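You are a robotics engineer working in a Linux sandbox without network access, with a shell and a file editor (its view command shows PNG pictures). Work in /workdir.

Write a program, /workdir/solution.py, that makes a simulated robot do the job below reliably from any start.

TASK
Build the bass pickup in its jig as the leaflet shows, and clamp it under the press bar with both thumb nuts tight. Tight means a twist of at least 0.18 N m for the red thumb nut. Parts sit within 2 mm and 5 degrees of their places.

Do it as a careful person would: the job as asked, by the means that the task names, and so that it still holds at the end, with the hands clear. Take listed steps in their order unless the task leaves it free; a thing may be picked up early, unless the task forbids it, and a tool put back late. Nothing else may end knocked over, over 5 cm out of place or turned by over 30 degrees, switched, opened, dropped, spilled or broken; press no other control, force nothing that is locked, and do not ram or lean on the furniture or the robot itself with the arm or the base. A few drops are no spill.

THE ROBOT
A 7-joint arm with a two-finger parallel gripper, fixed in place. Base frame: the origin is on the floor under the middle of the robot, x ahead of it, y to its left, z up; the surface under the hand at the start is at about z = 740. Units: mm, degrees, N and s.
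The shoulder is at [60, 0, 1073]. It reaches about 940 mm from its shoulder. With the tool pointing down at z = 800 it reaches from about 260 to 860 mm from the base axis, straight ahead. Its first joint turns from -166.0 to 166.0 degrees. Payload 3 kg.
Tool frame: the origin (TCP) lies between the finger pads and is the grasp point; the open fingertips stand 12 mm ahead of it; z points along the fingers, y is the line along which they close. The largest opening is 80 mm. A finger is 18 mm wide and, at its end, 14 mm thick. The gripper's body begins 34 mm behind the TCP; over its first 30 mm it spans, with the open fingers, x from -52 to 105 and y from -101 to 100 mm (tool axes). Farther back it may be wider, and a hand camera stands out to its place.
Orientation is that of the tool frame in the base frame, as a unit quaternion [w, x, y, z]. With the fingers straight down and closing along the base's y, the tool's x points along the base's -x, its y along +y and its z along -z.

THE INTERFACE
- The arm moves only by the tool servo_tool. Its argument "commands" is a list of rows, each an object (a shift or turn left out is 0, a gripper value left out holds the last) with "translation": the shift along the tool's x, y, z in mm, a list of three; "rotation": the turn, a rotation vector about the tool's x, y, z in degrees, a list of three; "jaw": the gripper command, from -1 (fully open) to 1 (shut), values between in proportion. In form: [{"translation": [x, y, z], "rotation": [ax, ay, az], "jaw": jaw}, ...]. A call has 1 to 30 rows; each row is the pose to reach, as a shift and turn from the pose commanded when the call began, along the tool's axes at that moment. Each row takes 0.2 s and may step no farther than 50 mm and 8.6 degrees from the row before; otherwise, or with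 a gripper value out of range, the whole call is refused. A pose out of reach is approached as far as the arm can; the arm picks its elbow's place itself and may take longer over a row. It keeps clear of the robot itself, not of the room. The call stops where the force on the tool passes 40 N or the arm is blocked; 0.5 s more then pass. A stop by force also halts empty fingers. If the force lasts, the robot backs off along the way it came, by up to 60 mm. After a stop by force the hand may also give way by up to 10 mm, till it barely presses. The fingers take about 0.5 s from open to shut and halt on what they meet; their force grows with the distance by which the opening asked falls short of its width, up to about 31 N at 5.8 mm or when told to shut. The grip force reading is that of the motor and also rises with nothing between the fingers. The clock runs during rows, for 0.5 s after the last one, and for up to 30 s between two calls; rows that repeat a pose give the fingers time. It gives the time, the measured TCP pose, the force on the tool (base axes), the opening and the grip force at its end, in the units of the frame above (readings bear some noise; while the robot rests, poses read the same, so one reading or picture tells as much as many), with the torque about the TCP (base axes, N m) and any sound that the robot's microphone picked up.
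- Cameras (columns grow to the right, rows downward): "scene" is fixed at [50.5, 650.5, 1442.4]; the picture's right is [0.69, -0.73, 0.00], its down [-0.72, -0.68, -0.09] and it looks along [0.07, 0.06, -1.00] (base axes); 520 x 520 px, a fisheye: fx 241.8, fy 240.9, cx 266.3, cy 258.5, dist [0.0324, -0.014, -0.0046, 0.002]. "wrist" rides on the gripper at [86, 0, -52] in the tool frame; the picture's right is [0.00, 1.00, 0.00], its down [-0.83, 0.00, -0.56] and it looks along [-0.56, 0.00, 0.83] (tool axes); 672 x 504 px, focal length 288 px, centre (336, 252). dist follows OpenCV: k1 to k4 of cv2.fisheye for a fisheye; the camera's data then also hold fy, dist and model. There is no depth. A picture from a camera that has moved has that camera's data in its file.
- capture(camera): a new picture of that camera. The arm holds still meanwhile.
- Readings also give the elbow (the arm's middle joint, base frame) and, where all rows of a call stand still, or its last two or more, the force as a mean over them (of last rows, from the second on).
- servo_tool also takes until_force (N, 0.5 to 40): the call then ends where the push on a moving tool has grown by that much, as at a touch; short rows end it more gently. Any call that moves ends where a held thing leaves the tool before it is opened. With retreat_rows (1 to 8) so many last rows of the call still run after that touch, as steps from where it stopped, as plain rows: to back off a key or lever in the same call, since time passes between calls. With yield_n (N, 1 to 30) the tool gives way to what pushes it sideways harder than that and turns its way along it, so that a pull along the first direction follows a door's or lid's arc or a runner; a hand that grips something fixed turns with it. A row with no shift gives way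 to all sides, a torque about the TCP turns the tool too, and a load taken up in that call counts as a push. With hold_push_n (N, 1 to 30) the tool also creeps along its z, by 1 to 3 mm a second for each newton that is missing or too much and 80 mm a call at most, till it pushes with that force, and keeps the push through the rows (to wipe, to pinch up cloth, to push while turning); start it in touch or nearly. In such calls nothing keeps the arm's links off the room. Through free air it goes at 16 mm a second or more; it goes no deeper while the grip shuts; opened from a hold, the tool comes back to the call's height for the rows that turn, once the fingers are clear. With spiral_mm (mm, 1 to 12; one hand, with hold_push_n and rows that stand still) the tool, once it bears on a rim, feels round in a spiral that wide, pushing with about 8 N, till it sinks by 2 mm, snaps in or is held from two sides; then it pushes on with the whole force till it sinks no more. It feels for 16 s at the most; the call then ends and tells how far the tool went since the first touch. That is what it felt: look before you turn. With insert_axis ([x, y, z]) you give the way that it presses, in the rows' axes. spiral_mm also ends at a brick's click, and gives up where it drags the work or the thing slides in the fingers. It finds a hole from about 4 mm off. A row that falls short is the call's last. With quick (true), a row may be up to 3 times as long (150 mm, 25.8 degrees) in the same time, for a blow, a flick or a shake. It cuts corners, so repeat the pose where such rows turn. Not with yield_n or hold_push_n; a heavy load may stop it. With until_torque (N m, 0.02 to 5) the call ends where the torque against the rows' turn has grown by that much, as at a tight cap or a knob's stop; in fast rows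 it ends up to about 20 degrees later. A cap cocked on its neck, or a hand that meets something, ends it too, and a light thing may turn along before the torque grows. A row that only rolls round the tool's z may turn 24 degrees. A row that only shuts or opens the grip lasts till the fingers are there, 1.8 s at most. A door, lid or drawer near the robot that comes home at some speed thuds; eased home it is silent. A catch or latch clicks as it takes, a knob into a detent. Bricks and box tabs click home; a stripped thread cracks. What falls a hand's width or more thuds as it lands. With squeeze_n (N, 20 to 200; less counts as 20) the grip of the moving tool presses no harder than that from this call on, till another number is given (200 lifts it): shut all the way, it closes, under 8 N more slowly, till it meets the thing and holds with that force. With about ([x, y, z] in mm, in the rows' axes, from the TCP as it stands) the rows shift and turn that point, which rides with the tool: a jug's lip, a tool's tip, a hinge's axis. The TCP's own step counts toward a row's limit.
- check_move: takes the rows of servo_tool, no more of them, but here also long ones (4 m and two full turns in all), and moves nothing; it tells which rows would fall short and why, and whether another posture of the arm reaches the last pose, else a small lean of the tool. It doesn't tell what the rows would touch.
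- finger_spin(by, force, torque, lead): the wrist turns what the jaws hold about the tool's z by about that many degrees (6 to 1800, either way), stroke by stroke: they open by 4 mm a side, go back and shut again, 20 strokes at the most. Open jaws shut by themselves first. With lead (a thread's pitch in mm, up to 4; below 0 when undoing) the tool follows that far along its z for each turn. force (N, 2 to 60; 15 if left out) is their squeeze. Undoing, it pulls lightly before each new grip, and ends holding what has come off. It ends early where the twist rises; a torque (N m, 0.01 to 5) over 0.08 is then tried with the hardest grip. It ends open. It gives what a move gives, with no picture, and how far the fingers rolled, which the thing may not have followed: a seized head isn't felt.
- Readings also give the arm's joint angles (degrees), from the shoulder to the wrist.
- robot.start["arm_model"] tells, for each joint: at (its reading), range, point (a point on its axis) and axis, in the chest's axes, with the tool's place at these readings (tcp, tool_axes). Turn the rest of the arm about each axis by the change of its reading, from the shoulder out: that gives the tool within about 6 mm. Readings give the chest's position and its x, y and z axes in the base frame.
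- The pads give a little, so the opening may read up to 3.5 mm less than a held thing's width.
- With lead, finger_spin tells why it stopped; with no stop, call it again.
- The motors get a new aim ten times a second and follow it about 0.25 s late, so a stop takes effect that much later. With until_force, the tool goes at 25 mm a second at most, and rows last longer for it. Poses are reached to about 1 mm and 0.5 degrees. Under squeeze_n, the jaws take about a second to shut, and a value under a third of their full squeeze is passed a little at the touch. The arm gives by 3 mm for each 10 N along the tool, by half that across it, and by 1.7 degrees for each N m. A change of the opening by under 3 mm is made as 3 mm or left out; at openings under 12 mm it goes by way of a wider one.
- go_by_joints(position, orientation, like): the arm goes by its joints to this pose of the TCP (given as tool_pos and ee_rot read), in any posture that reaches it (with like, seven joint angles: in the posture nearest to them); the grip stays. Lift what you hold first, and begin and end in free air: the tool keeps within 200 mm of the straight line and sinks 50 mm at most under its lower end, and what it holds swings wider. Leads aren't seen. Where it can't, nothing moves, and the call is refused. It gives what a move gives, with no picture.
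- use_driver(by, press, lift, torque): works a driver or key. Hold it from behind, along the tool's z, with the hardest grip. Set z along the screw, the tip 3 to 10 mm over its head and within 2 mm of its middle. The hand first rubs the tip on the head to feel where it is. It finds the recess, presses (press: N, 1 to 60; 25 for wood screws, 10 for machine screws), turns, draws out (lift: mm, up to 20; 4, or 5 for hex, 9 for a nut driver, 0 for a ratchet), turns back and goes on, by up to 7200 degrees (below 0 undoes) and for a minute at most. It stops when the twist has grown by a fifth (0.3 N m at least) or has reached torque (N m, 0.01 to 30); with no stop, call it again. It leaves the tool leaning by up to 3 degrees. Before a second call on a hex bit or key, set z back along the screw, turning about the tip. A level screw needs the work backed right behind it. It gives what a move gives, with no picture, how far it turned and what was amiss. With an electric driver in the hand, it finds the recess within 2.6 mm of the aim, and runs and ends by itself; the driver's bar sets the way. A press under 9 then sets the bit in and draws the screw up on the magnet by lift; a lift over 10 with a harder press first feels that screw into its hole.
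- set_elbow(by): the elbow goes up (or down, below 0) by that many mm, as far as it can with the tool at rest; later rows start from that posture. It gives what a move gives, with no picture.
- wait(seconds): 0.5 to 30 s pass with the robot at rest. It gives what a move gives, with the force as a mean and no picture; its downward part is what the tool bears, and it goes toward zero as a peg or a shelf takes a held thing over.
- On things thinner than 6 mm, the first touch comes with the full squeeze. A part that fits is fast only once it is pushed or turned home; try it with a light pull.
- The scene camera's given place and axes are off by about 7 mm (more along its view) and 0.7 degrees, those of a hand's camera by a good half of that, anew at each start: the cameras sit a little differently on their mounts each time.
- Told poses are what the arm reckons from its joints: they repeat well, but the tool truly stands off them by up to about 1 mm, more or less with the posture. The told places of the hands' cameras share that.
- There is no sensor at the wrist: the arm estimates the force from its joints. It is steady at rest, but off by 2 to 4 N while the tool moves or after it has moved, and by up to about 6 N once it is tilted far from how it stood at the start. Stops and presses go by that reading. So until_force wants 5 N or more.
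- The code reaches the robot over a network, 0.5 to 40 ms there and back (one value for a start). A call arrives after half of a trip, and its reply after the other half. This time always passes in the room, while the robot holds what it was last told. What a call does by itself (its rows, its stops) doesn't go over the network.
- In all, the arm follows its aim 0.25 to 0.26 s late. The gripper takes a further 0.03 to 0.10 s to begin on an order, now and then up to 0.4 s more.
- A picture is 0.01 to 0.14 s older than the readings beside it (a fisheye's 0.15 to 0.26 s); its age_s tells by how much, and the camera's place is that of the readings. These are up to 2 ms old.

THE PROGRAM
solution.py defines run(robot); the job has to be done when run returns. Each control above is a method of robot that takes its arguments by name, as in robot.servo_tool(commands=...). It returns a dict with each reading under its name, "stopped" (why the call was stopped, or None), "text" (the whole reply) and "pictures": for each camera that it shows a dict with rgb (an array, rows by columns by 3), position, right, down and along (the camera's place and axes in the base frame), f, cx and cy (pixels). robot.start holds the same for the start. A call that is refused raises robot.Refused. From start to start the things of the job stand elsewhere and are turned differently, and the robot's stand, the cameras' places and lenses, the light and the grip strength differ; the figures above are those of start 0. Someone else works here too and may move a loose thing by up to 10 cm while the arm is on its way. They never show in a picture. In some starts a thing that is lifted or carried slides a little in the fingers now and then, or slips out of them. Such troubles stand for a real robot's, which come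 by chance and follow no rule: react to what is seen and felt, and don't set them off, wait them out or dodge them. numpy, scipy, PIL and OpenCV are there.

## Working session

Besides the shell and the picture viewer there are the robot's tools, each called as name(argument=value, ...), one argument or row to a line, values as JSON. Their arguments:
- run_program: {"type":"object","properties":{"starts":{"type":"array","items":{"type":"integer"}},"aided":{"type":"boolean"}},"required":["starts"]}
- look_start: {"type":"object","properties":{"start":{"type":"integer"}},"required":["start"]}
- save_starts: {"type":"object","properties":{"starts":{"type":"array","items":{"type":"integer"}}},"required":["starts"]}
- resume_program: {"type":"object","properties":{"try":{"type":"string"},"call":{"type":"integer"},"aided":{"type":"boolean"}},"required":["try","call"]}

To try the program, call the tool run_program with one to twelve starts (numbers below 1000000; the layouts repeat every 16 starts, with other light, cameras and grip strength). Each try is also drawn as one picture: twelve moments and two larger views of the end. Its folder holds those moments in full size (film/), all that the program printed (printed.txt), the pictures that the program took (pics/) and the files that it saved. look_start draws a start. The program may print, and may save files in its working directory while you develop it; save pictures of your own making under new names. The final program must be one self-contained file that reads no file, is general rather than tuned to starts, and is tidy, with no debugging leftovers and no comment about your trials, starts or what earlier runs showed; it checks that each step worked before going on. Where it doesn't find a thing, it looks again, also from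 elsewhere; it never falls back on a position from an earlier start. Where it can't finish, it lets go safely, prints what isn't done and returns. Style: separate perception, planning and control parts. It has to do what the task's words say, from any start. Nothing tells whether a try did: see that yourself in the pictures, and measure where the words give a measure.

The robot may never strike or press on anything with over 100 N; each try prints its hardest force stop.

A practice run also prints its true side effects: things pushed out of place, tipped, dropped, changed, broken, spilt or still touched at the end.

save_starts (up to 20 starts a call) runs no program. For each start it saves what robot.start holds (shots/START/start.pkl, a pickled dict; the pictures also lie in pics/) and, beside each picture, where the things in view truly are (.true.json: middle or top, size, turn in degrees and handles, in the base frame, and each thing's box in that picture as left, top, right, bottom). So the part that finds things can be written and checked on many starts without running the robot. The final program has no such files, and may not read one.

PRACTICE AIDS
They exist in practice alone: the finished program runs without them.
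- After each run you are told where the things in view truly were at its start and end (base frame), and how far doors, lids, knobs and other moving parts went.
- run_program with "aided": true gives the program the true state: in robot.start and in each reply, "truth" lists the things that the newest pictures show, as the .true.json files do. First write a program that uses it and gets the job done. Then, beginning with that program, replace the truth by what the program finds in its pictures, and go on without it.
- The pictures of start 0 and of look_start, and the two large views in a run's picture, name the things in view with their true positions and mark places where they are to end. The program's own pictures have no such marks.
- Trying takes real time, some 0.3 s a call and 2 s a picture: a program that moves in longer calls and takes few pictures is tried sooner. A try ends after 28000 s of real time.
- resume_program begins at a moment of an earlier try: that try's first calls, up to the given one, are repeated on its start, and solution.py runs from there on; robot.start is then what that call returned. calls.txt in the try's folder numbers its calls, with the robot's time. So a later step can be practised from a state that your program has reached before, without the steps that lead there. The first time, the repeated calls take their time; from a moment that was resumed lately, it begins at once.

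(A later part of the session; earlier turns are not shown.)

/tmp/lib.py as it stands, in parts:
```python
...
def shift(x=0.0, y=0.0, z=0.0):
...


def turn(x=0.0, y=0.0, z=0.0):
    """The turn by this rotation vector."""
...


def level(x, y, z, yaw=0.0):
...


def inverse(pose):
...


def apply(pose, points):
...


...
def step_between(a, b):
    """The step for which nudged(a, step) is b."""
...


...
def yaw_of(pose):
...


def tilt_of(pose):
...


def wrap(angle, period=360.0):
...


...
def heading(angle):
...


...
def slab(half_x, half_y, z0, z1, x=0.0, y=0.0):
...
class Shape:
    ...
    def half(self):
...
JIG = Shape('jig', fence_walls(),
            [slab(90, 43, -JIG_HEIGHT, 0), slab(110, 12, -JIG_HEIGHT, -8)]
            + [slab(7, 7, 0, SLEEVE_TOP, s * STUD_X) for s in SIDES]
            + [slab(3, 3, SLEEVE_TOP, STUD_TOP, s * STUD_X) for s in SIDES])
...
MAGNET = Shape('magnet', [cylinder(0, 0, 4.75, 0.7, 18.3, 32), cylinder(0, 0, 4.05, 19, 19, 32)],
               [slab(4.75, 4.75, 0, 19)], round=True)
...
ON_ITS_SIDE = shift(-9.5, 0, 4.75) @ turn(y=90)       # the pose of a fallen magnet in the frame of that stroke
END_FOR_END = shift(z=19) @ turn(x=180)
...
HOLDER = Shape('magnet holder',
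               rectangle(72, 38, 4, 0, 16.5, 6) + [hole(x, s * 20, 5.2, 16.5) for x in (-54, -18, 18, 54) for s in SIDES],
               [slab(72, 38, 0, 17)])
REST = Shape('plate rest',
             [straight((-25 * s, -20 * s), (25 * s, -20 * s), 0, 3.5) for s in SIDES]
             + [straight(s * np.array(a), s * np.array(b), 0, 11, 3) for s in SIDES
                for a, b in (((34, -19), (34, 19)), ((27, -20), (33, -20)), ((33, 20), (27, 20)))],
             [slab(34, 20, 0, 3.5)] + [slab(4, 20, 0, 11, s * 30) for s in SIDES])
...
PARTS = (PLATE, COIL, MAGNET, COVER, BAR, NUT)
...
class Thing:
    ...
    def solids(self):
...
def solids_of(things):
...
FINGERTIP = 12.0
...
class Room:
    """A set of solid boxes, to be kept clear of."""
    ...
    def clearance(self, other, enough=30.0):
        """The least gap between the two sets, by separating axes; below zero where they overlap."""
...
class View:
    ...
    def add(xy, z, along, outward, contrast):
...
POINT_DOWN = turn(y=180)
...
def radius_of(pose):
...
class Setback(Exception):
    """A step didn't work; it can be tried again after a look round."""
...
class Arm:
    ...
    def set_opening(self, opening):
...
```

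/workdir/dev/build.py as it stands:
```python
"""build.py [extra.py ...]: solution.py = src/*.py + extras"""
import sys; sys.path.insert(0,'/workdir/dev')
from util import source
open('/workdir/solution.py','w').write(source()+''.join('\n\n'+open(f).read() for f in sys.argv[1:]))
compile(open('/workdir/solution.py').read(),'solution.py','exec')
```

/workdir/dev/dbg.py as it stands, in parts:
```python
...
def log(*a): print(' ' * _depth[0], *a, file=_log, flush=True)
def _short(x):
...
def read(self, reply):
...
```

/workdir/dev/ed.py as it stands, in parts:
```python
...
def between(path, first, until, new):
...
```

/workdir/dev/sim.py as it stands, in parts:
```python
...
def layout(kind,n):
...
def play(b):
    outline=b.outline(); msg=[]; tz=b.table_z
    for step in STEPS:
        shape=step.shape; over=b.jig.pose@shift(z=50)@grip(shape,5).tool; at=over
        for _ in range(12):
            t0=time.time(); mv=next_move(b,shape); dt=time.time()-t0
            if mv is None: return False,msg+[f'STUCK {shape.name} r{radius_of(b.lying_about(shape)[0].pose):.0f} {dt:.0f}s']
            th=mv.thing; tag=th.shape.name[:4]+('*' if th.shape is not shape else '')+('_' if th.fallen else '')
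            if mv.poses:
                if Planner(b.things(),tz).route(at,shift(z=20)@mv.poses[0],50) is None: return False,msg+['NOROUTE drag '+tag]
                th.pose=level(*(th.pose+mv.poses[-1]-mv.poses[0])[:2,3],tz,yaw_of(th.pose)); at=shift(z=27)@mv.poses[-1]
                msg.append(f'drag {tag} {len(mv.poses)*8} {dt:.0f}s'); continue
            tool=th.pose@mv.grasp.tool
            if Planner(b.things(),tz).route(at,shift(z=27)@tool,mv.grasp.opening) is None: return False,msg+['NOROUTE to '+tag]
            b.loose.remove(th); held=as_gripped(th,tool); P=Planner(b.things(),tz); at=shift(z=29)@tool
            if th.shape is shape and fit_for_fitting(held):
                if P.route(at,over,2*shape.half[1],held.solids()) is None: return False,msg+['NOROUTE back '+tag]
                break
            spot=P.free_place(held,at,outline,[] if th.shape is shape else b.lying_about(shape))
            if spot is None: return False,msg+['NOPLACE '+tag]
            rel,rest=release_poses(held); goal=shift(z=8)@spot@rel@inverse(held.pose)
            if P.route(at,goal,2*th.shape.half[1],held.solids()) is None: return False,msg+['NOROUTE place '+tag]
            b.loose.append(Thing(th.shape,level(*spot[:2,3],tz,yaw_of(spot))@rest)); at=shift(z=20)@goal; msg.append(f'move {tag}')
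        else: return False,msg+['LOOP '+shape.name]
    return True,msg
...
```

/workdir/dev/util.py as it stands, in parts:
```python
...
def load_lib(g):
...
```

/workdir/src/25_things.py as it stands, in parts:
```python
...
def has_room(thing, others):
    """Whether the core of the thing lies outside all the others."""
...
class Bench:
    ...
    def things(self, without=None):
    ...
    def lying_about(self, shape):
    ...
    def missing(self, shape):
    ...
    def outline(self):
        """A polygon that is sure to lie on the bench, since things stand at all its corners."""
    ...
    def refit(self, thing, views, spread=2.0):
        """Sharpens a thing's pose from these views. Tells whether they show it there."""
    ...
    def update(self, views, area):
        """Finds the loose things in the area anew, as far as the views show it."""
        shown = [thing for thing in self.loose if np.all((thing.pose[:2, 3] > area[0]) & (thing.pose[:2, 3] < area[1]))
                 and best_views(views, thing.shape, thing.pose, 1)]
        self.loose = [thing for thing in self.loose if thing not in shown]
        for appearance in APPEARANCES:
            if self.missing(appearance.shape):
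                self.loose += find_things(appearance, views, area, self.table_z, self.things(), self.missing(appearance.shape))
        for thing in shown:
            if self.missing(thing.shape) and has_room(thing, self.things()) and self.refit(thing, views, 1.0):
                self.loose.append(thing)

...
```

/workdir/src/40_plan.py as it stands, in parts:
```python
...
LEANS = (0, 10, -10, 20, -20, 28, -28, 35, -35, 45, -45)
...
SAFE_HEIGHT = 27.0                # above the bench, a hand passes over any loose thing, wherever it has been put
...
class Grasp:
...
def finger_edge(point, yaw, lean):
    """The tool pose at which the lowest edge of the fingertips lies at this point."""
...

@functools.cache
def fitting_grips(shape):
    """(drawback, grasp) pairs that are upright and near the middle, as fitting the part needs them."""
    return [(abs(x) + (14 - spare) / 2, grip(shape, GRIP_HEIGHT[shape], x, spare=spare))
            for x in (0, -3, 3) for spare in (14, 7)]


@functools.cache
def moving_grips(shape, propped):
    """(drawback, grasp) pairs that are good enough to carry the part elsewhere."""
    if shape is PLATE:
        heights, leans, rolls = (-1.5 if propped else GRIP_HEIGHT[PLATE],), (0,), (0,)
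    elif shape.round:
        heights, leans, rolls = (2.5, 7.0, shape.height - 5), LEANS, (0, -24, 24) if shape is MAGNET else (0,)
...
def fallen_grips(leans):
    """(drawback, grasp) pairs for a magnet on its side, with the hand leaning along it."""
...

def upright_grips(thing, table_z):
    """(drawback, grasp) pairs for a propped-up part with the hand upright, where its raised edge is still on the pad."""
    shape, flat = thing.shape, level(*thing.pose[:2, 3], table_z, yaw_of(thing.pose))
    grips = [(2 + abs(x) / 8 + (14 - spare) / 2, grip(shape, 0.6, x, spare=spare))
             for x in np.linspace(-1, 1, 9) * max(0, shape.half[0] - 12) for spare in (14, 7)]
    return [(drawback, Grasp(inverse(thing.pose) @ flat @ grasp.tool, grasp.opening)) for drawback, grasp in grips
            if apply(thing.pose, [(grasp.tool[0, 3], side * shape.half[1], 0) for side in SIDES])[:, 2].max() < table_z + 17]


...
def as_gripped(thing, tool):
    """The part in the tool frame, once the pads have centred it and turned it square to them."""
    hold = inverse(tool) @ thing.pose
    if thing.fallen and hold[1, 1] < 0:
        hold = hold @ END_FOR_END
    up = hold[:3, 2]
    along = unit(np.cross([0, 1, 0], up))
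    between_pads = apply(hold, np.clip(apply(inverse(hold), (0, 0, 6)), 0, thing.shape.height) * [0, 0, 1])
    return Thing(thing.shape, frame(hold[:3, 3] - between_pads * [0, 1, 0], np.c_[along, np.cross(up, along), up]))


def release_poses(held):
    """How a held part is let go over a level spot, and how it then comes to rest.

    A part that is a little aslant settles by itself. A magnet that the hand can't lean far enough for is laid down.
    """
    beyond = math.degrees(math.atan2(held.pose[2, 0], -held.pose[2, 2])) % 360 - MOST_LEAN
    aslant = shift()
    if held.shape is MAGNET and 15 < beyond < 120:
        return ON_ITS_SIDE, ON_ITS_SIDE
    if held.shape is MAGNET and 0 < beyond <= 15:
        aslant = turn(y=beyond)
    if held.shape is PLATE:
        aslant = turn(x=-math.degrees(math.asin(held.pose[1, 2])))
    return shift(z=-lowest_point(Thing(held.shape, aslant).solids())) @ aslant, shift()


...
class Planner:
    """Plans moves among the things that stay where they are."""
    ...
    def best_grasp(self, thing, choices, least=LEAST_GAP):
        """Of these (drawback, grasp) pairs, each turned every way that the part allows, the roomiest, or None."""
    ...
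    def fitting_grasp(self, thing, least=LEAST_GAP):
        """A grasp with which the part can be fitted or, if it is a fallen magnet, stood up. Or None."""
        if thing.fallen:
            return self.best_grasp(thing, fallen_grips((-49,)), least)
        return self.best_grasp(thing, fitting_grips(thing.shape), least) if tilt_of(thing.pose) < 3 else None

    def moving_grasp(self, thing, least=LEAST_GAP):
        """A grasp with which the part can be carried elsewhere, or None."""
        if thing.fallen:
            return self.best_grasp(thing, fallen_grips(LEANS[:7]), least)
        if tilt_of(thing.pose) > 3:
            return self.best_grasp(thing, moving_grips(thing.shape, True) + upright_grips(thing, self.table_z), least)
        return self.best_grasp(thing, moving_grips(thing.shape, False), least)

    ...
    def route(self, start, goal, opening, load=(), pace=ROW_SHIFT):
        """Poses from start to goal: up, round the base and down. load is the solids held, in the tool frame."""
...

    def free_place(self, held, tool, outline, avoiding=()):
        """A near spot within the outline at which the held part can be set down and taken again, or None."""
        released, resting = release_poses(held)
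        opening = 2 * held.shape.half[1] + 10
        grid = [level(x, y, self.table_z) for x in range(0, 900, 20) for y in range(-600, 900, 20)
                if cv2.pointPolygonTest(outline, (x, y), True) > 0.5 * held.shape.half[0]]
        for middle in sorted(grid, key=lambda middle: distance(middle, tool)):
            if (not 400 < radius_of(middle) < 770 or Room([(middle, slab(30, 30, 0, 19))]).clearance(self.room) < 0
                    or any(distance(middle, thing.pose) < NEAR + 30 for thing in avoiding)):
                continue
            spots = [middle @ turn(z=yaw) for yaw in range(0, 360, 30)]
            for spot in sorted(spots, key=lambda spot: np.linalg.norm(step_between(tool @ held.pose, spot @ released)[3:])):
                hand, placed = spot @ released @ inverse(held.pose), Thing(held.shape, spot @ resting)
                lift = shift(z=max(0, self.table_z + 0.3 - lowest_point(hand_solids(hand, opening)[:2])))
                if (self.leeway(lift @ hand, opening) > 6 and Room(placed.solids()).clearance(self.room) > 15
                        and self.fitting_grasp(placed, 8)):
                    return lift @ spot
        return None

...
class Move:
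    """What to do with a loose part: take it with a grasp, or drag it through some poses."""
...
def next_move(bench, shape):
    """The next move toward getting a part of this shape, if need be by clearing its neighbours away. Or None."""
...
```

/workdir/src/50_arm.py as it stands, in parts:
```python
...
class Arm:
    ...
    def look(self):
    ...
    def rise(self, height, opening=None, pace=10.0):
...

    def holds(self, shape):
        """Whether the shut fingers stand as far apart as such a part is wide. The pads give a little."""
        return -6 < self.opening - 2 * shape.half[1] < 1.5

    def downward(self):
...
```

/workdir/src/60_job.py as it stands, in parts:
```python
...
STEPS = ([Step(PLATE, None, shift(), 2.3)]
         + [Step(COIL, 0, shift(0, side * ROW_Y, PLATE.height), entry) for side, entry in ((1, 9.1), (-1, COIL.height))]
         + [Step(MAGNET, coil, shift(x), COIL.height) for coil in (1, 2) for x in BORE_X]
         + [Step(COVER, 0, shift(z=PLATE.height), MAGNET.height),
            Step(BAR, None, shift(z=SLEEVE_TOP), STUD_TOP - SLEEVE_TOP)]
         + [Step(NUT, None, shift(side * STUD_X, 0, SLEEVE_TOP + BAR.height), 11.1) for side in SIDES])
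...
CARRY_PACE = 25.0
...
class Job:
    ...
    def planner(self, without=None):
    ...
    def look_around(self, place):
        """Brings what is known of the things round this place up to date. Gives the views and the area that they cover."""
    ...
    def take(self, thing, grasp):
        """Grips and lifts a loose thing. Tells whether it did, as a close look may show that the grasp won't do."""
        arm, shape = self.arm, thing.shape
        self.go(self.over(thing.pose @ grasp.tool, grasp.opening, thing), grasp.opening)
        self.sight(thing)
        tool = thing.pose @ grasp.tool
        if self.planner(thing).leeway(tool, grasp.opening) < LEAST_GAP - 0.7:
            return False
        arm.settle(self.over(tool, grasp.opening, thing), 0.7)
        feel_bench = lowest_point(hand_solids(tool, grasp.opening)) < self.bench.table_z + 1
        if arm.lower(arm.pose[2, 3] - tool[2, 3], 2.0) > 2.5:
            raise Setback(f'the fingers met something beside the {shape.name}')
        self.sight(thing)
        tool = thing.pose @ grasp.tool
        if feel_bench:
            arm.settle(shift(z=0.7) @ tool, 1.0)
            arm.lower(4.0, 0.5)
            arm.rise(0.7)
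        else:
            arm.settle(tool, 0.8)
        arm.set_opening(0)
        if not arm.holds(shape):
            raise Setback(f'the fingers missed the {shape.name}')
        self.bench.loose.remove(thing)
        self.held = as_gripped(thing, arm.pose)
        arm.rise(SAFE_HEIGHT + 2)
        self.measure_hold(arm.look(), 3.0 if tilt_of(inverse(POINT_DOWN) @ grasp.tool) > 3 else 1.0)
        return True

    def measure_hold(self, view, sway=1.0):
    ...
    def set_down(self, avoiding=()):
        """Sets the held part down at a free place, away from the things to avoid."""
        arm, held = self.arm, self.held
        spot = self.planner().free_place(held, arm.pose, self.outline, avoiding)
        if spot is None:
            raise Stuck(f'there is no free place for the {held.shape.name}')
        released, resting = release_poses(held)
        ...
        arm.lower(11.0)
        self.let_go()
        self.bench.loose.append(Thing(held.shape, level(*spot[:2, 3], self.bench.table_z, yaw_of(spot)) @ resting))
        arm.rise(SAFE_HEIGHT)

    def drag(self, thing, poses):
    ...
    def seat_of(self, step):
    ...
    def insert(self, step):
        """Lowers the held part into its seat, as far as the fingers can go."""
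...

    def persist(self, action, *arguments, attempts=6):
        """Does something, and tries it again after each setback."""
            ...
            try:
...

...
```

View /workdir/view/a.png

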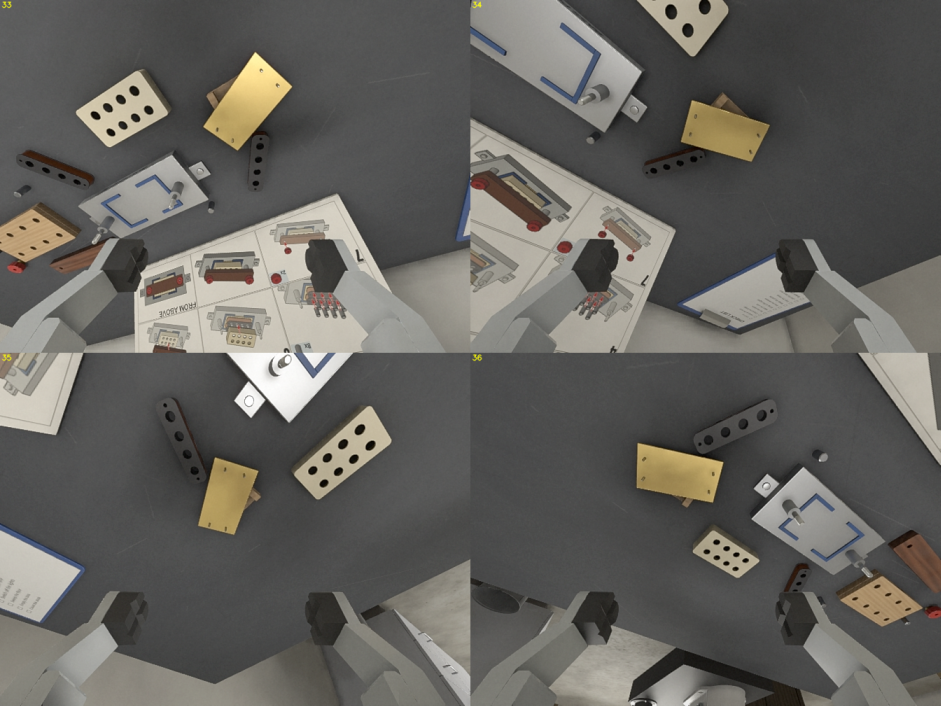

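```bash
cd /workdir; cp -r src /tmp/src_019; cat > /tmp/e9.py <<'EOF'
import sys; sys.path.insert(0,'/workdir/dev'); from ed import *
T='src/25_things.py'; P='src/40_plan.py'; J='src/60_job.py'; A='src/50_arm.py'
sub(T,'''            if self.missing(thing.shape) and has_room(thing, self.things()) and self.refit(thing, views, 1.0):
                self.loose.append(thing)''','''            if self.missing(thing.shape) and (thing.shape not in PARTS or has_room(thing, self.things()) and self.refit(thing, views, 1.0)):
                self.loose.append(thing)''')
sub(T,'''        """Finds the loose things in the area anew, as far as the views show it."""''','''        """Finds the loose things in the area anew, as far as the views show it. A holder may be hidden, but stays."""''')
sub(P,'''def upright_grips(thing, table_z):''','''@functools.cache
def crosswise_grips():
    """(drawback, grasp) pairs that take a fallen magnet by its ends or rims, for where there is no room beside it."""
    grips = []
    for angle, lean, height, x in itertools.product(range(30, 151, 15), LEANS[:7], (0.8, 2.4), (0, -3, 3, -6, 6)):
        along, across = np.abs(heading(angle)[:2])
        if abs(x) + abs(9.5 * along - 4.75 * across) < 11.5:
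            tool = inverse(ON_ITS_SIDE) @ turn(z=angle) @ finger_edge((x, 0, height), 0, lean)
            grips.append((abs(x) + abs(lean) / 4 + 2 * height + along, Grasp(tool, 19 * across + 9.5 * along + 7)))
    return grips


def upright_grips(thing, table_z):''')
sub(P,'''    hold = inverse(tool) @ thing.pose
    if thing.fallen and hold[1, 1] < 0:
        hold = hold @ END_FOR_END
''','''    hold = inverse(tool) @ thing.pose
    if thing.fallen:
        hold = shift(y=-apply(hold, (0, 0, MAGNET.height / 2))[1]) @ hold
        return Thing(MAGNET, hold if hold[1, 1] > 0 else hold @ END_FOR_END)
''')
sub(P,'''def release_poses(held):''','''def held_crosswise(held):
    return held.shape is MAGNET and abs(held.pose[1, 2]) > 0.45


def release_poses(held):''')
sub(P,'''    if held.shape is MAGNET and 15 < beyond < 120:''','''    if held.shape is MAGNET and 15 < beyond < 120 or held_crosswise(held):''')
sub(P,'''            return self.best_grasp(thing, fallen_grips(LEANS[:7]), least)''','''            return self.best_grasp(thing, fallen_grips(LEANS[:7]), least) or self.best_grasp(thing, crosswise_grips(), least)''')
sub(P,'''    def free_place(self, held, tool, outline, avoiding=()):''','''    def free_place(self, held, tool, opening, outline, avoiding=()):''')
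sub(P,'''        opening = 2 * held.shape.half[1] + 10
        grid''','''        grid''')
sub(J,'free_place(held, arm.pose, self.outline, avoiding)','free_place(held, arm.pose, arm.opening + 10, self.outline, avoiding)')
sub(A,'''    def holds(self, shape):
        """Whether the shut fingers stand as far apart as such a part is wide. The pads give a little."""
        return -6 < self.opening - 2 * shape.half[1] < 1.5
''','''    def holds(self, shape):
        """Whether the shut fingers stand far enough apart for such a part. The pads give a little."""
        return self.opening > 2 * shape.half[1] - 6
''')
sub(J,'''        if not arm.holds(shape):
''','''        if not arm.holds(shape) or arm.opening > (grasp.opening - 5 if thing.fallen else 2 * shape.half[1] + 1.5):
''')
sub(J,'''        self.measure_hold(arm.look(), 3.0 if tilt_of(inverse(POINT_DOWN) @ grasp.tool) > 3 else 1.0)
''','''        if not held_crosswise(self.held):
            self.measure_hold(arm.look(), 3.0 if tilt_of(inverse(POINT_DOWN) @ grasp.tool) > 3 else 1.0)
''')
sub(J,'''        self.bench.loose.append(Thing(held.shape, level(*spot[:2, 3], self.bench.table_z, yaw_of(spot)) @ resting))
        arm.rise(SAFE_HEIGHT)
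''','''        placed = Thing(held.shape, level(*spot[:2, 3], self.bench.table_z, yaw_of(spot)) @ resting)
        self.bench.loose.append(placed)
        arm.rise(SAFE_HEIGHT)
        if placed.fallen:
            self.look_around(spot)
''')
sub(J,'attempts=6):','attempts=8):')
sub('dev/sim.py','P.free_place(held,at,outline,','P.free_place(held,at,mv.grasp.opening+3,outline,')
sub('dev/sim.py',"msg.append(f'move {tag}')","msg.append(f'move {tag}'+'X'*bool(held_crosswise(held)))")
EOF
python3 /tmp/e9.py; python3 dev/build.py dev/dbg.py; export OMP_NUM_THREADS=1; (timeout 500 python3 dev/sim.py fallen 0 24 > /tmp/s1.txt 2>&1 &) ; timeout 500 python3 dev/sim.py fallen 24 48 > /tmp/s2.txt 2>&1; sleep 20; cat /tmp/s1.txt /tmp/s2.txt | sed 's/move //g' | cut -c1-150
```

```text
0 0 ok  5s coil; magn_X; magn_; magn_; magn_; magn_; magn_; cove; pres
1 1 ok  2s 
2 2 ok  4s magn_X; magn_; magn_; magn_
3 3 ok  3s coil; magn_; magn_X; magn_; pres
4 4 ok  3s coil; magn
5 5 ok  5s coil; coil; magn_; magn; magn; magn; magn; thum
6 6 ok  4s magn_; magn; magn_; magn_; cove; pres
7 7 ok  6s coil; magn_X; magn_; magn_; magn_; magn_; magn_; magn_; magn_; cove; thum
8 8 ok  4s coil; magn_X; magn_; magn_X; magn_; magn_; magn_; pres
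9 9 ok  3s magn_; magn_; magn_; cove
10 10 ok  3s magn_; magn_; magn_; magn_; magn_; magn_
11 11 ok  3s magn_; magn_; magn_; magn_
12 12 ok  7s drag base 56 0s; magn_; magn_; magn_; magn_; magn_X; magn_; magn_; magn_; magn_; magn_
13 13 ok  4s magn_; magn_; magn_X; magn_; magn_; magn_; magn_; magn_
14 14 ok  4s magn_; magn_; magn_; magn_; magn_; magn_; thum; thum
15 15 ok  3s magn_; magn_; magn_; pres
16 0 ok  5s coil; magn_; magn_; magn; magn_; magn_
17 1 ok  4s coil; coil; magn_; magn_; magn_; magn_; pres
18 2 ok  4s coil; magn_X; magn_; magn_; magn_
19 3 ok  4s drag base 56 1s; coil; magn_; magn_; magn_; magn_; cove
20 4 ok  6s magn; magn_; magn_; magn_; magn_; magn_; magn_; drag cove 72 2s
21 5 ok  5s coil; magn_; magn_; magn; magn_; magn_; magn_; magn_; magn_; magn_; magn_X; magn_
22 6 ok  3s coil; magn_; magn_; magn_; magn_; cove
23 7 ok  4s coil; magn; magn_; magn_; cove
24 8 ok  7s drag coil 24 4s; coil; magn_; magn_; magn_; magn; magn_; magn_
25 9 ok  4s coil; magn; magn_; magn_; cove
26 10 ok  3s magn_; magn_
27 11 ok  4s base; magn_; magn_; magn_; magn_; magn_; magn_
28 12 ok  5s drag base 32 0s; magn_; magn_; magn_; magn_; magn_; magn_
29 13 ok  3s coil; magn_X; magn_; magn_; magn_; magn_X; magn_; cove; drag pres 40 1s
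30 14 ok  5s drag base 88 1s; coil; magn_; magn; magn; thum; thum
31 15 ok  2s magn_
32 0 ok  4s coil; magn_; magn_; magn_
33 1 ok  3s magn_; magn_; magn_; cove
34 2 ok  4s base; magn_X; magn_; magn
35 3 ok  3s coil; coil; magn_; magn_; magn_; magn_; magn_; magn_; magn_; pres
36 4 ok  16s drag coil 32 13s; coil; magn_; magn_X; magn_
37 5 ok  6s magn_; magn_; magn_X; magn_; magn; magn_; magn_; magn_; magn_; magn; thum
38 6 ok  18s drag coil 56 13s; coil; magn_; magn; magn_; magn_; magn_; magn_; cove
39 7 ok  5s magn; magn; magn_; magn_; magn; pres; thum
40 8 ok  8s drag coil 40 1s; drag coil 24 4s; coil; magn_; magn_; magn_; magn_; cove
41 9 ok  4s coil; magn; cove
42 10 ok  3s magn_; magn_; magn_; magn_
43 11 ok  3s coil; magn_; magn_
44 12 ok  4s base; coil; magn_; magn_; magn_; magn_; drag pres 160 1s
45 13 ok  2s magn_; magn_; cove
46 14 ok  5s coil; magn_; magn_; magn_; magn_; magn; magn; magn_X; magn_; cove; pres
47 15 ok  3s magn_; magn_; magn_; cove; pres
```

```bash
cd /workdir; cat > dev/t30.py <<'EOF'
"""A single fallen magnet against or on top of something: is there a move? t30.py kind first last"""
import sys; sys.path.insert(0,'dev')
from sim import *
kind=sys.argv[1]; bad=0; N=0; res=[]
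for n in range(int(sys.argv[2]),int(sys.argv[3])):
    r=np.random.default_rng(n); b=layout('real',n); tz=b.table_z; J=b.jig.pose
    b.loose=[t for t in b.loose if t.shape not in PARTS]
    for step in STEPS[:3+r.integers(8)]:
        b.built.append(Thing(step.shape,(b.jig if step.base is None else b.built[step.base]).pose@step.seat))
    room=Room(solids_of(b.things())); outline=layout('real',n).outline()
    target={'jig':b.jig,'holder':b.lying_about(HOLDER)[0],'rest':b.lying_about(REST)[0],'leaflet':b.fixed[1]}[kind.split('_')[0]]
    while True:
        if kind.endswith('_top'):
            xy=apply(target.pose,(*(r.uniform(-1,1,2)*(target.shape.half-3)),0))[:2]; yaw=r.uniform(0,360); z=tz+60
            while Room(Thing(MAGNET,level(*xy,z,yaw)@ON_ITS_SIDE).solids()).clearance(room)>0.05 and z>tz: z-=0.2
            t=Thing(MAGNET,level(*xy,z+0.1,yaw)@ON_ITS_SIDE)
            if Room([(level(*xy,z-0.5,yaw),slab(1,1,0,1))]).clearance(room)<0.1 and z<tz+36: break
        else:
            xy=target.pose[:2,3]+r.uniform(-220,220,2); t=Thing(MAGNET,level(*xy,tz,r.uniform(0,360))@ON_ITS_SIDE)
            if 0<Room(t.solids()).clearance(Room(target.solids()))<1 and Room(t.solids()).clearance(room)>0 and radius_of(t.pose)<860: break
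    b.loose.append(t); mv=next_move(b,MAGNET); N+=1; ok=mv is not None
    if ok:
        tool=t.pose@mv.grasp.tool; ok=Planner(b.things(),tz).route(J@shift(z=150)@POINT_DOWN,shift(z=27)@tool,mv.grasp.opening) is not None
        b.loose.remove(t); held=as_gripped(t,tool); P=Planner(b.things(),tz); spot=P.free_place(held,shift(z=29)@tool,mv.grasp.opening+3,outline)
        ok=ok and spot is not None and P.route(shift(z=29)@tool,shift(z=8)@spot@release_poses(held)[0]@inverse(held.pose),20,held.solids()) is not None
    if not ok:
        bad+=1; c=t.pose@inverse(ON_ITS_SIDE); res.append(f"{n}:{'nomove' if mv is None else 'noway'} {apply(inverse(target.pose),c[:3,3])} y{wrap(yaw_of(c)-yaw_of(target.pose),180):.0f} r{radius_of(c):.0f}")
print(kind,f'{bad}/{N}',' | '.join(res[:8]))
EOF
export OMP_NUM_THREADS=1; (for k in jig holder rest; do timeout 250 python3 dev/t30.py $k 0 48; done > /tmp/s1.txt 2>&1 &) ; for k in jig_top holder_top leaflet; do timeout 180 python3 dev/t30.py $k 0 48; done; sleep 5; cat /tmp/s1.txt
```

```text
jig_top 5/48 3:nomove [-59.  19.   0.] y-49 r615 | 10:nomove [ 57. -13.   0.] y-63 r618 | 15:nomove [ 55. -12.   0.] y-74 r650 | 34:nomove [ 65. -21.   0.] y-35 r661 | 45:nomove [ 5. 37.  0.] y79 r681
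holder_top 1/48 38:noway [-35.  15.  17.] y-42 r592
leaflet 30/48 0:nomove [118. -10.   4.] y18 r750 | 1:nomove [-18.  -9.   4.] y-14 r807 | 2:nomove [-114.  -10.    5.] y-18 r830 | 3:nomove [-16.  -7.   4.] y7 r838 | 5:noway [ 2. -9.  9.] y64 r860 | 8:nomove [222.  30. -50.] y-42 r838 | 9:nomove [170. -11.   6.] y-86 r745 | 10:nomove [191. -12.   7.] y78 r722
jig 15/48 0:nomove [-77. -50. -16.] y-12 r673 | 3:nomove [105.  22. -16.] y-86 r693 | 6:nomove [-106.   23.  -16.] y44 r660 | 13:nomove [101.  38. -16.] y-19 r742 | 20:nomove [-104.  -19.  -16.] y11 r698 | 21:nomove [ 67. -50. -16.] y-10 r752 | 22:nomove [116.  -2. -16.] y-86 r790 | 23:nomove [-97. -36. -16.] y-78 r740
holder 1/48 29:nomove [ 52. -44.  -1.] y7 r635
rest 0/48 
```

```bash
cd /workdir; cat > /tmp/e10.py <<'EOF'
import sys; sys.path.insert(0,'/workdir/dev'); from ed import *
P='src/40_plan.py'
between(P,'''@functools.cache
def fallen_grips(leans):''','def upright_grips(','''@functools.cache
def righting_grips():
    """(drawback, grasp) pairs for a fallen magnet, with the hand leaning along it far enough to stand it up."""
    return [((14 - spare) / 2 + 2 * height,
             Grasp(inverse(ON_ITS_SIDE) @ finger_edge((4.5, 0, height), 0, -49), 2 * MAGNET.half[1] + spare))
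            for spare in (14, 7) for height in (0.8, 2.4)]


@functools.cache
def fallen_grips(angles):
    """(drawback, grasp) pairs that carry a fallen magnet elsewhere: by its sides at angle 0, else by its rims or ends."""
    grips = []
    for angle, lean, height, x, spare in itertools.product(angles, LEANS[:7], (0.8, 2.4), range(-8, 9, 2), (14, 7)):
        along, across = np.abs(heading(angle)[:2])
        tool = inverse(ON_ITS_SIDE) @ turn(z=angle) @ finger_edge((x - 9 * np.sign(lean), 0, height), 0, lean)
        aside, _, depth = apply(inverse(tool), (0, 0, MAGNET.height / 2))
        if depth < FINGERTIP - 1.7 and (angle == 0 or abs(aside) < 7 and spare == 7):
            grips.append((abs(x) + abs(lean) / 4 + 2 * height + (14 - spare) / 2, Grasp(tool, 19 * across + 9.5 * along + spare)))
    return grips


''')
sub(P,'self.best_grasp(thing, fallen_grips((-49,)), least)','self.best_grasp(thing, righting_grips(), least)')
sub(P,'''            return self.best_grasp(thing, fallen_grips(LEANS[:7]), least) or self.best_grasp(thing, crosswise_grips(), least)''',
'''            return self.best_grasp(thing, fallen_grips((0,)), least) or self.best_grasp(thing, fallen_grips(range(10, 180, 10)), least)''')
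sub(P,'abs(held.pose[1, 2]) > 0.45','abs(held.pose[1, 2]) > 0.15')
EOF
python3 /tmp/e10.py; cat > /tmp/t.py <<'EOF'
import sys; sys.path.insert(0,'dev')
from util import *; m=load_lib(globals())
np.set_printoptions(precision=1,suppress=True)
for lean in (0,10,-10,20):
    tool=finger_edge((0-9*np.sign(lean),0,0.8),0,lean); print(lean, apply(inverse(tool),(0,0,4.75)), apply(tool,(0,0,12)))
print(len(fallen_grips((0,))),len(fallen_grips(range(10,180,10))))
EOF
python3 /tmp/t.py
export OMP_NUM_THREADS=1; (for k in jig holder; do timeout 250 python3 dev/t30.py $k 0 48; done > /tmp/s1.txt 2>&1 &) ; for k in jig_top leaflet; do timeout 250 python3 dev/t30.py $k 0 48; done; sleep 5; cat /tmp/s1.txt
```

```text
0 [-0.   0.   8.1] [0.  0.  0.8]
10 [-0.5  0.   9.7] [-0.1  0.   2.4]
-10 [0.5 0.  9.7] [0.1 0.  2.4]
20 [-0.8  0.  11.4] [-0.5  0.   3.9]
92 612
jig_top 3/48 3:nomove [-59.  19.   0.] y-49 r615 | 10:nomove [ 57. -13.   0.] y-63 r618 | 15:nomove [ 55. -12.   0.] y-74 r650
leaflet 23/48 0:nomove [118. -10.   4.] y18 r750 | 1:nomove [-18.  -9.   4.] y-14 r807 | 2:nomove [-114.  -10.    5.] y-18 r830 | 3:nomove [-16.  -7.   4.] y7 r838 | 5:noway [ 2. -9.  9.] y64 r860 | 7:nomove [93. -9.  9.] y43 r865 | 8:nomove [222.  30. -50.] y-42 r838 | 14:nomove [-29. -10.   7.] y43 r863
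jig 14/48 0:nomove [-77. -50. -16.] y-12 r673 | 3:nomove [105.  22. -16.] y-86 r693 | 6:nomove [-106.   23.  -16.] y44 r660 | 16:nomove [ 35.  49. -16.] y4 r633 | 20:nomove [-104.  -19.  -16.] y11 r698 | 21:nomove [ 67. -50. -16.] y-10 r752 | 22:nomove [116.  -2. -16.] y-86 r790 | 23:nomove [-97. -36. -16.] y-78 r740
holder 4/48 23:nomove [-77. -10.  -0.] y88 r695 | 29:nomove [ 52. -44.  -1.] y7 r635 | 31:nomove [37. 44. -1.] y-6 r507 | 33:nomove [ 48. -44.  -0.] y5 r595
```

```bash
cd /workdir; cat > /tmp/e10.py <<'EOF'
import sys; sys.path.insert(0,'/workdir/dev'); from ed import *
P='src/40_plan.py'
sub(P,'range(-8, 9, 2), (14, 7))','np.arange(-9, 10, 1.5), (14, 7))')
sub(P,'(angle == 0 or abs(aside) < 7 and spare == 7)','abs(aside) < (9.1 if max(along, across) > 0.96 else 6.5) and (angle == 0 or spare == 7)')
sub(P,'range(10, 180, 10)','range(15, 170, 5)')
EOF
python3 /tmp/e10.py
export OMP_NUM_THREADS=1; (for k in jig holder; do timeout 250 python3 dev/t30.py $k 0 48; done > /tmp/s1.txt 2>&1 &) ; time (for k in jig_top leaflet; do timeout 250 python3 dev/t30.py $k 0 48; done); sleep 5; cat /tmp/s1.txt
```

```text
jig_top 3/48 3:nomove [-59.  19.   0.] y-49 r615 | 10:nomove [ 57. -13.   0.] y-63 r618 | 15:nomove [ 55. -12.   0.] y-74 r650
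leaflet 13/48 2:nomove [-114.  -10.    5.] y-18 r830 | 3:nomove [-16.  -7.   4.] y7 r838 | 5:noway [ 2. -9.  9.] y64 r860 | 7:nomove [93. -9.  9.] y43 r865 | 8:nomove [222.  30. -50.] y-42 r838 | 14:nomove [-29. -10.   7.] y43 r863 | 15:nomove [-206.   -9.    3.] y3 r855 | 17:nomove [-73.  -9.   4.] y-8 r827
jig 11/48 3:nomove [105.  22. -16.] y-86 r693 | 6:nomove [-106.   23.  -16.] y44 r660 | 20:nomove [-104.  -19.  -16.] y11 r698 | 22:nomove [116.  -2. -16.] y-86 r790 | 23:nomove [-97. -36. -16.] y-78 r740 | 26:nomove [100.  24. -16.] y41 r596 | 34:nomove [-103.  -18.  -16.] y7 r611 | 41:nomove [-99.  23. -16.] y-68 r597
holder 1/48 29:nomove [ 52. -44.  -1.] y7 r635
real	1m34.239s
user	1m33.438s
sys	0m0.063s
```

```bash
cd /workdir; cat > dev/drop.py <<'EOF'
# practice only: lets go of parts on the way, to exercise the recovery
_R = [None]; _dropped = set(); _insert = Job.insert
def insert(self, step):
    r = _R[0] = _R[0] or np.random.default_rng(int(self.arm.look().image.sum()) % 100000)
    k = [i for i, s in enumerate(STEPS) if s is step][0]
    if k not in _dropped:
        _dropped.add(k)
        if r.random() < 0.45:
            arm = self.arm; goal = self.seat_of(step) @ shift(z=step.entry + 8.5) @ inverse(self.held.pose)
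            poses = self.planner().route(arm.pose, goal, arm.opening, self.held.solids(), CARRY_PACE)
            marks = [t for t in self.bench.things() if t.shape in (JIG, HOLDER, REST)]
            near = [i for i, p in enumerate(poses[:-2]) if min(math.dist(p[:2, 3], t.pose[:2, 3]) for t in marks) < 90]
            i = r.choice(near) if near and r.random() < 0.7 else r.integers(max(1, len(poses) - 2))
            log('DROP', step.shape.name, poses[i][:3, 3], 'jig frame', apply(inverse(self.bench.jig.pose), poses[i][:3, 3]))
            rows = [{'translation': s[:3].tolist(), 'rotation': s[3:].tolist()} for s in (step_between(arm.pose, p) for p in poses[:i + 2])][:30]
            for row in rows[max(0, len(rows) - 3):]: row['jaw'] = float(1 - (arm.opening + 8) / 40)
            arm.read(arm.robot.servo_tool(commands=rows)); arm.set_opening(0)
            raise Setback('practice drop of the ' + step.shape.name)
    return _insert(self, step)
Job.insert = insert
_forced = [0]; _move_for = move_for
def move_for(bench, things):
    mv = _move_for(bench, things)
    if mv and mv.thing.fallen and _forced[0] < 2 and _R[0].random() < 0.5:
        angle = int(_R[0].choice([20, 30, 45, 60, 75, 90, 90, 120, 150])); _forced[0] += 1
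        grips = fallen_grips((angle,)); grips = [(_R[0].uniform(0, 12), g) for _, g in grips]
        g = Planner(bench.things(mv.thing), bench.table_z).best_grasp(mv.thing, grips)
        if g: log('FORCED', angle, apply(inverse(g.tool), (0, 0, 9.5)), 'lean', round(tilt_of(mv.thing.pose @ g.tool @ POINT_DOWN))); return Move(mv.thing, grasp=g)
    return mv
EOF
cat >> dev/dbg.py <<'EOF'
_stray = find_stray
def find_stray(shape, views, *a):
    t = time.process_time(); r = _stray(shape, views, *a); log('STRAY', shape.name, [v.n for v in views], _short(r), f'{time.process_time() - t:.0f}s'); return r
EOF
python3 dev/build.py dev/dbg.py dev/drop.py
```

```text
(no output)
```

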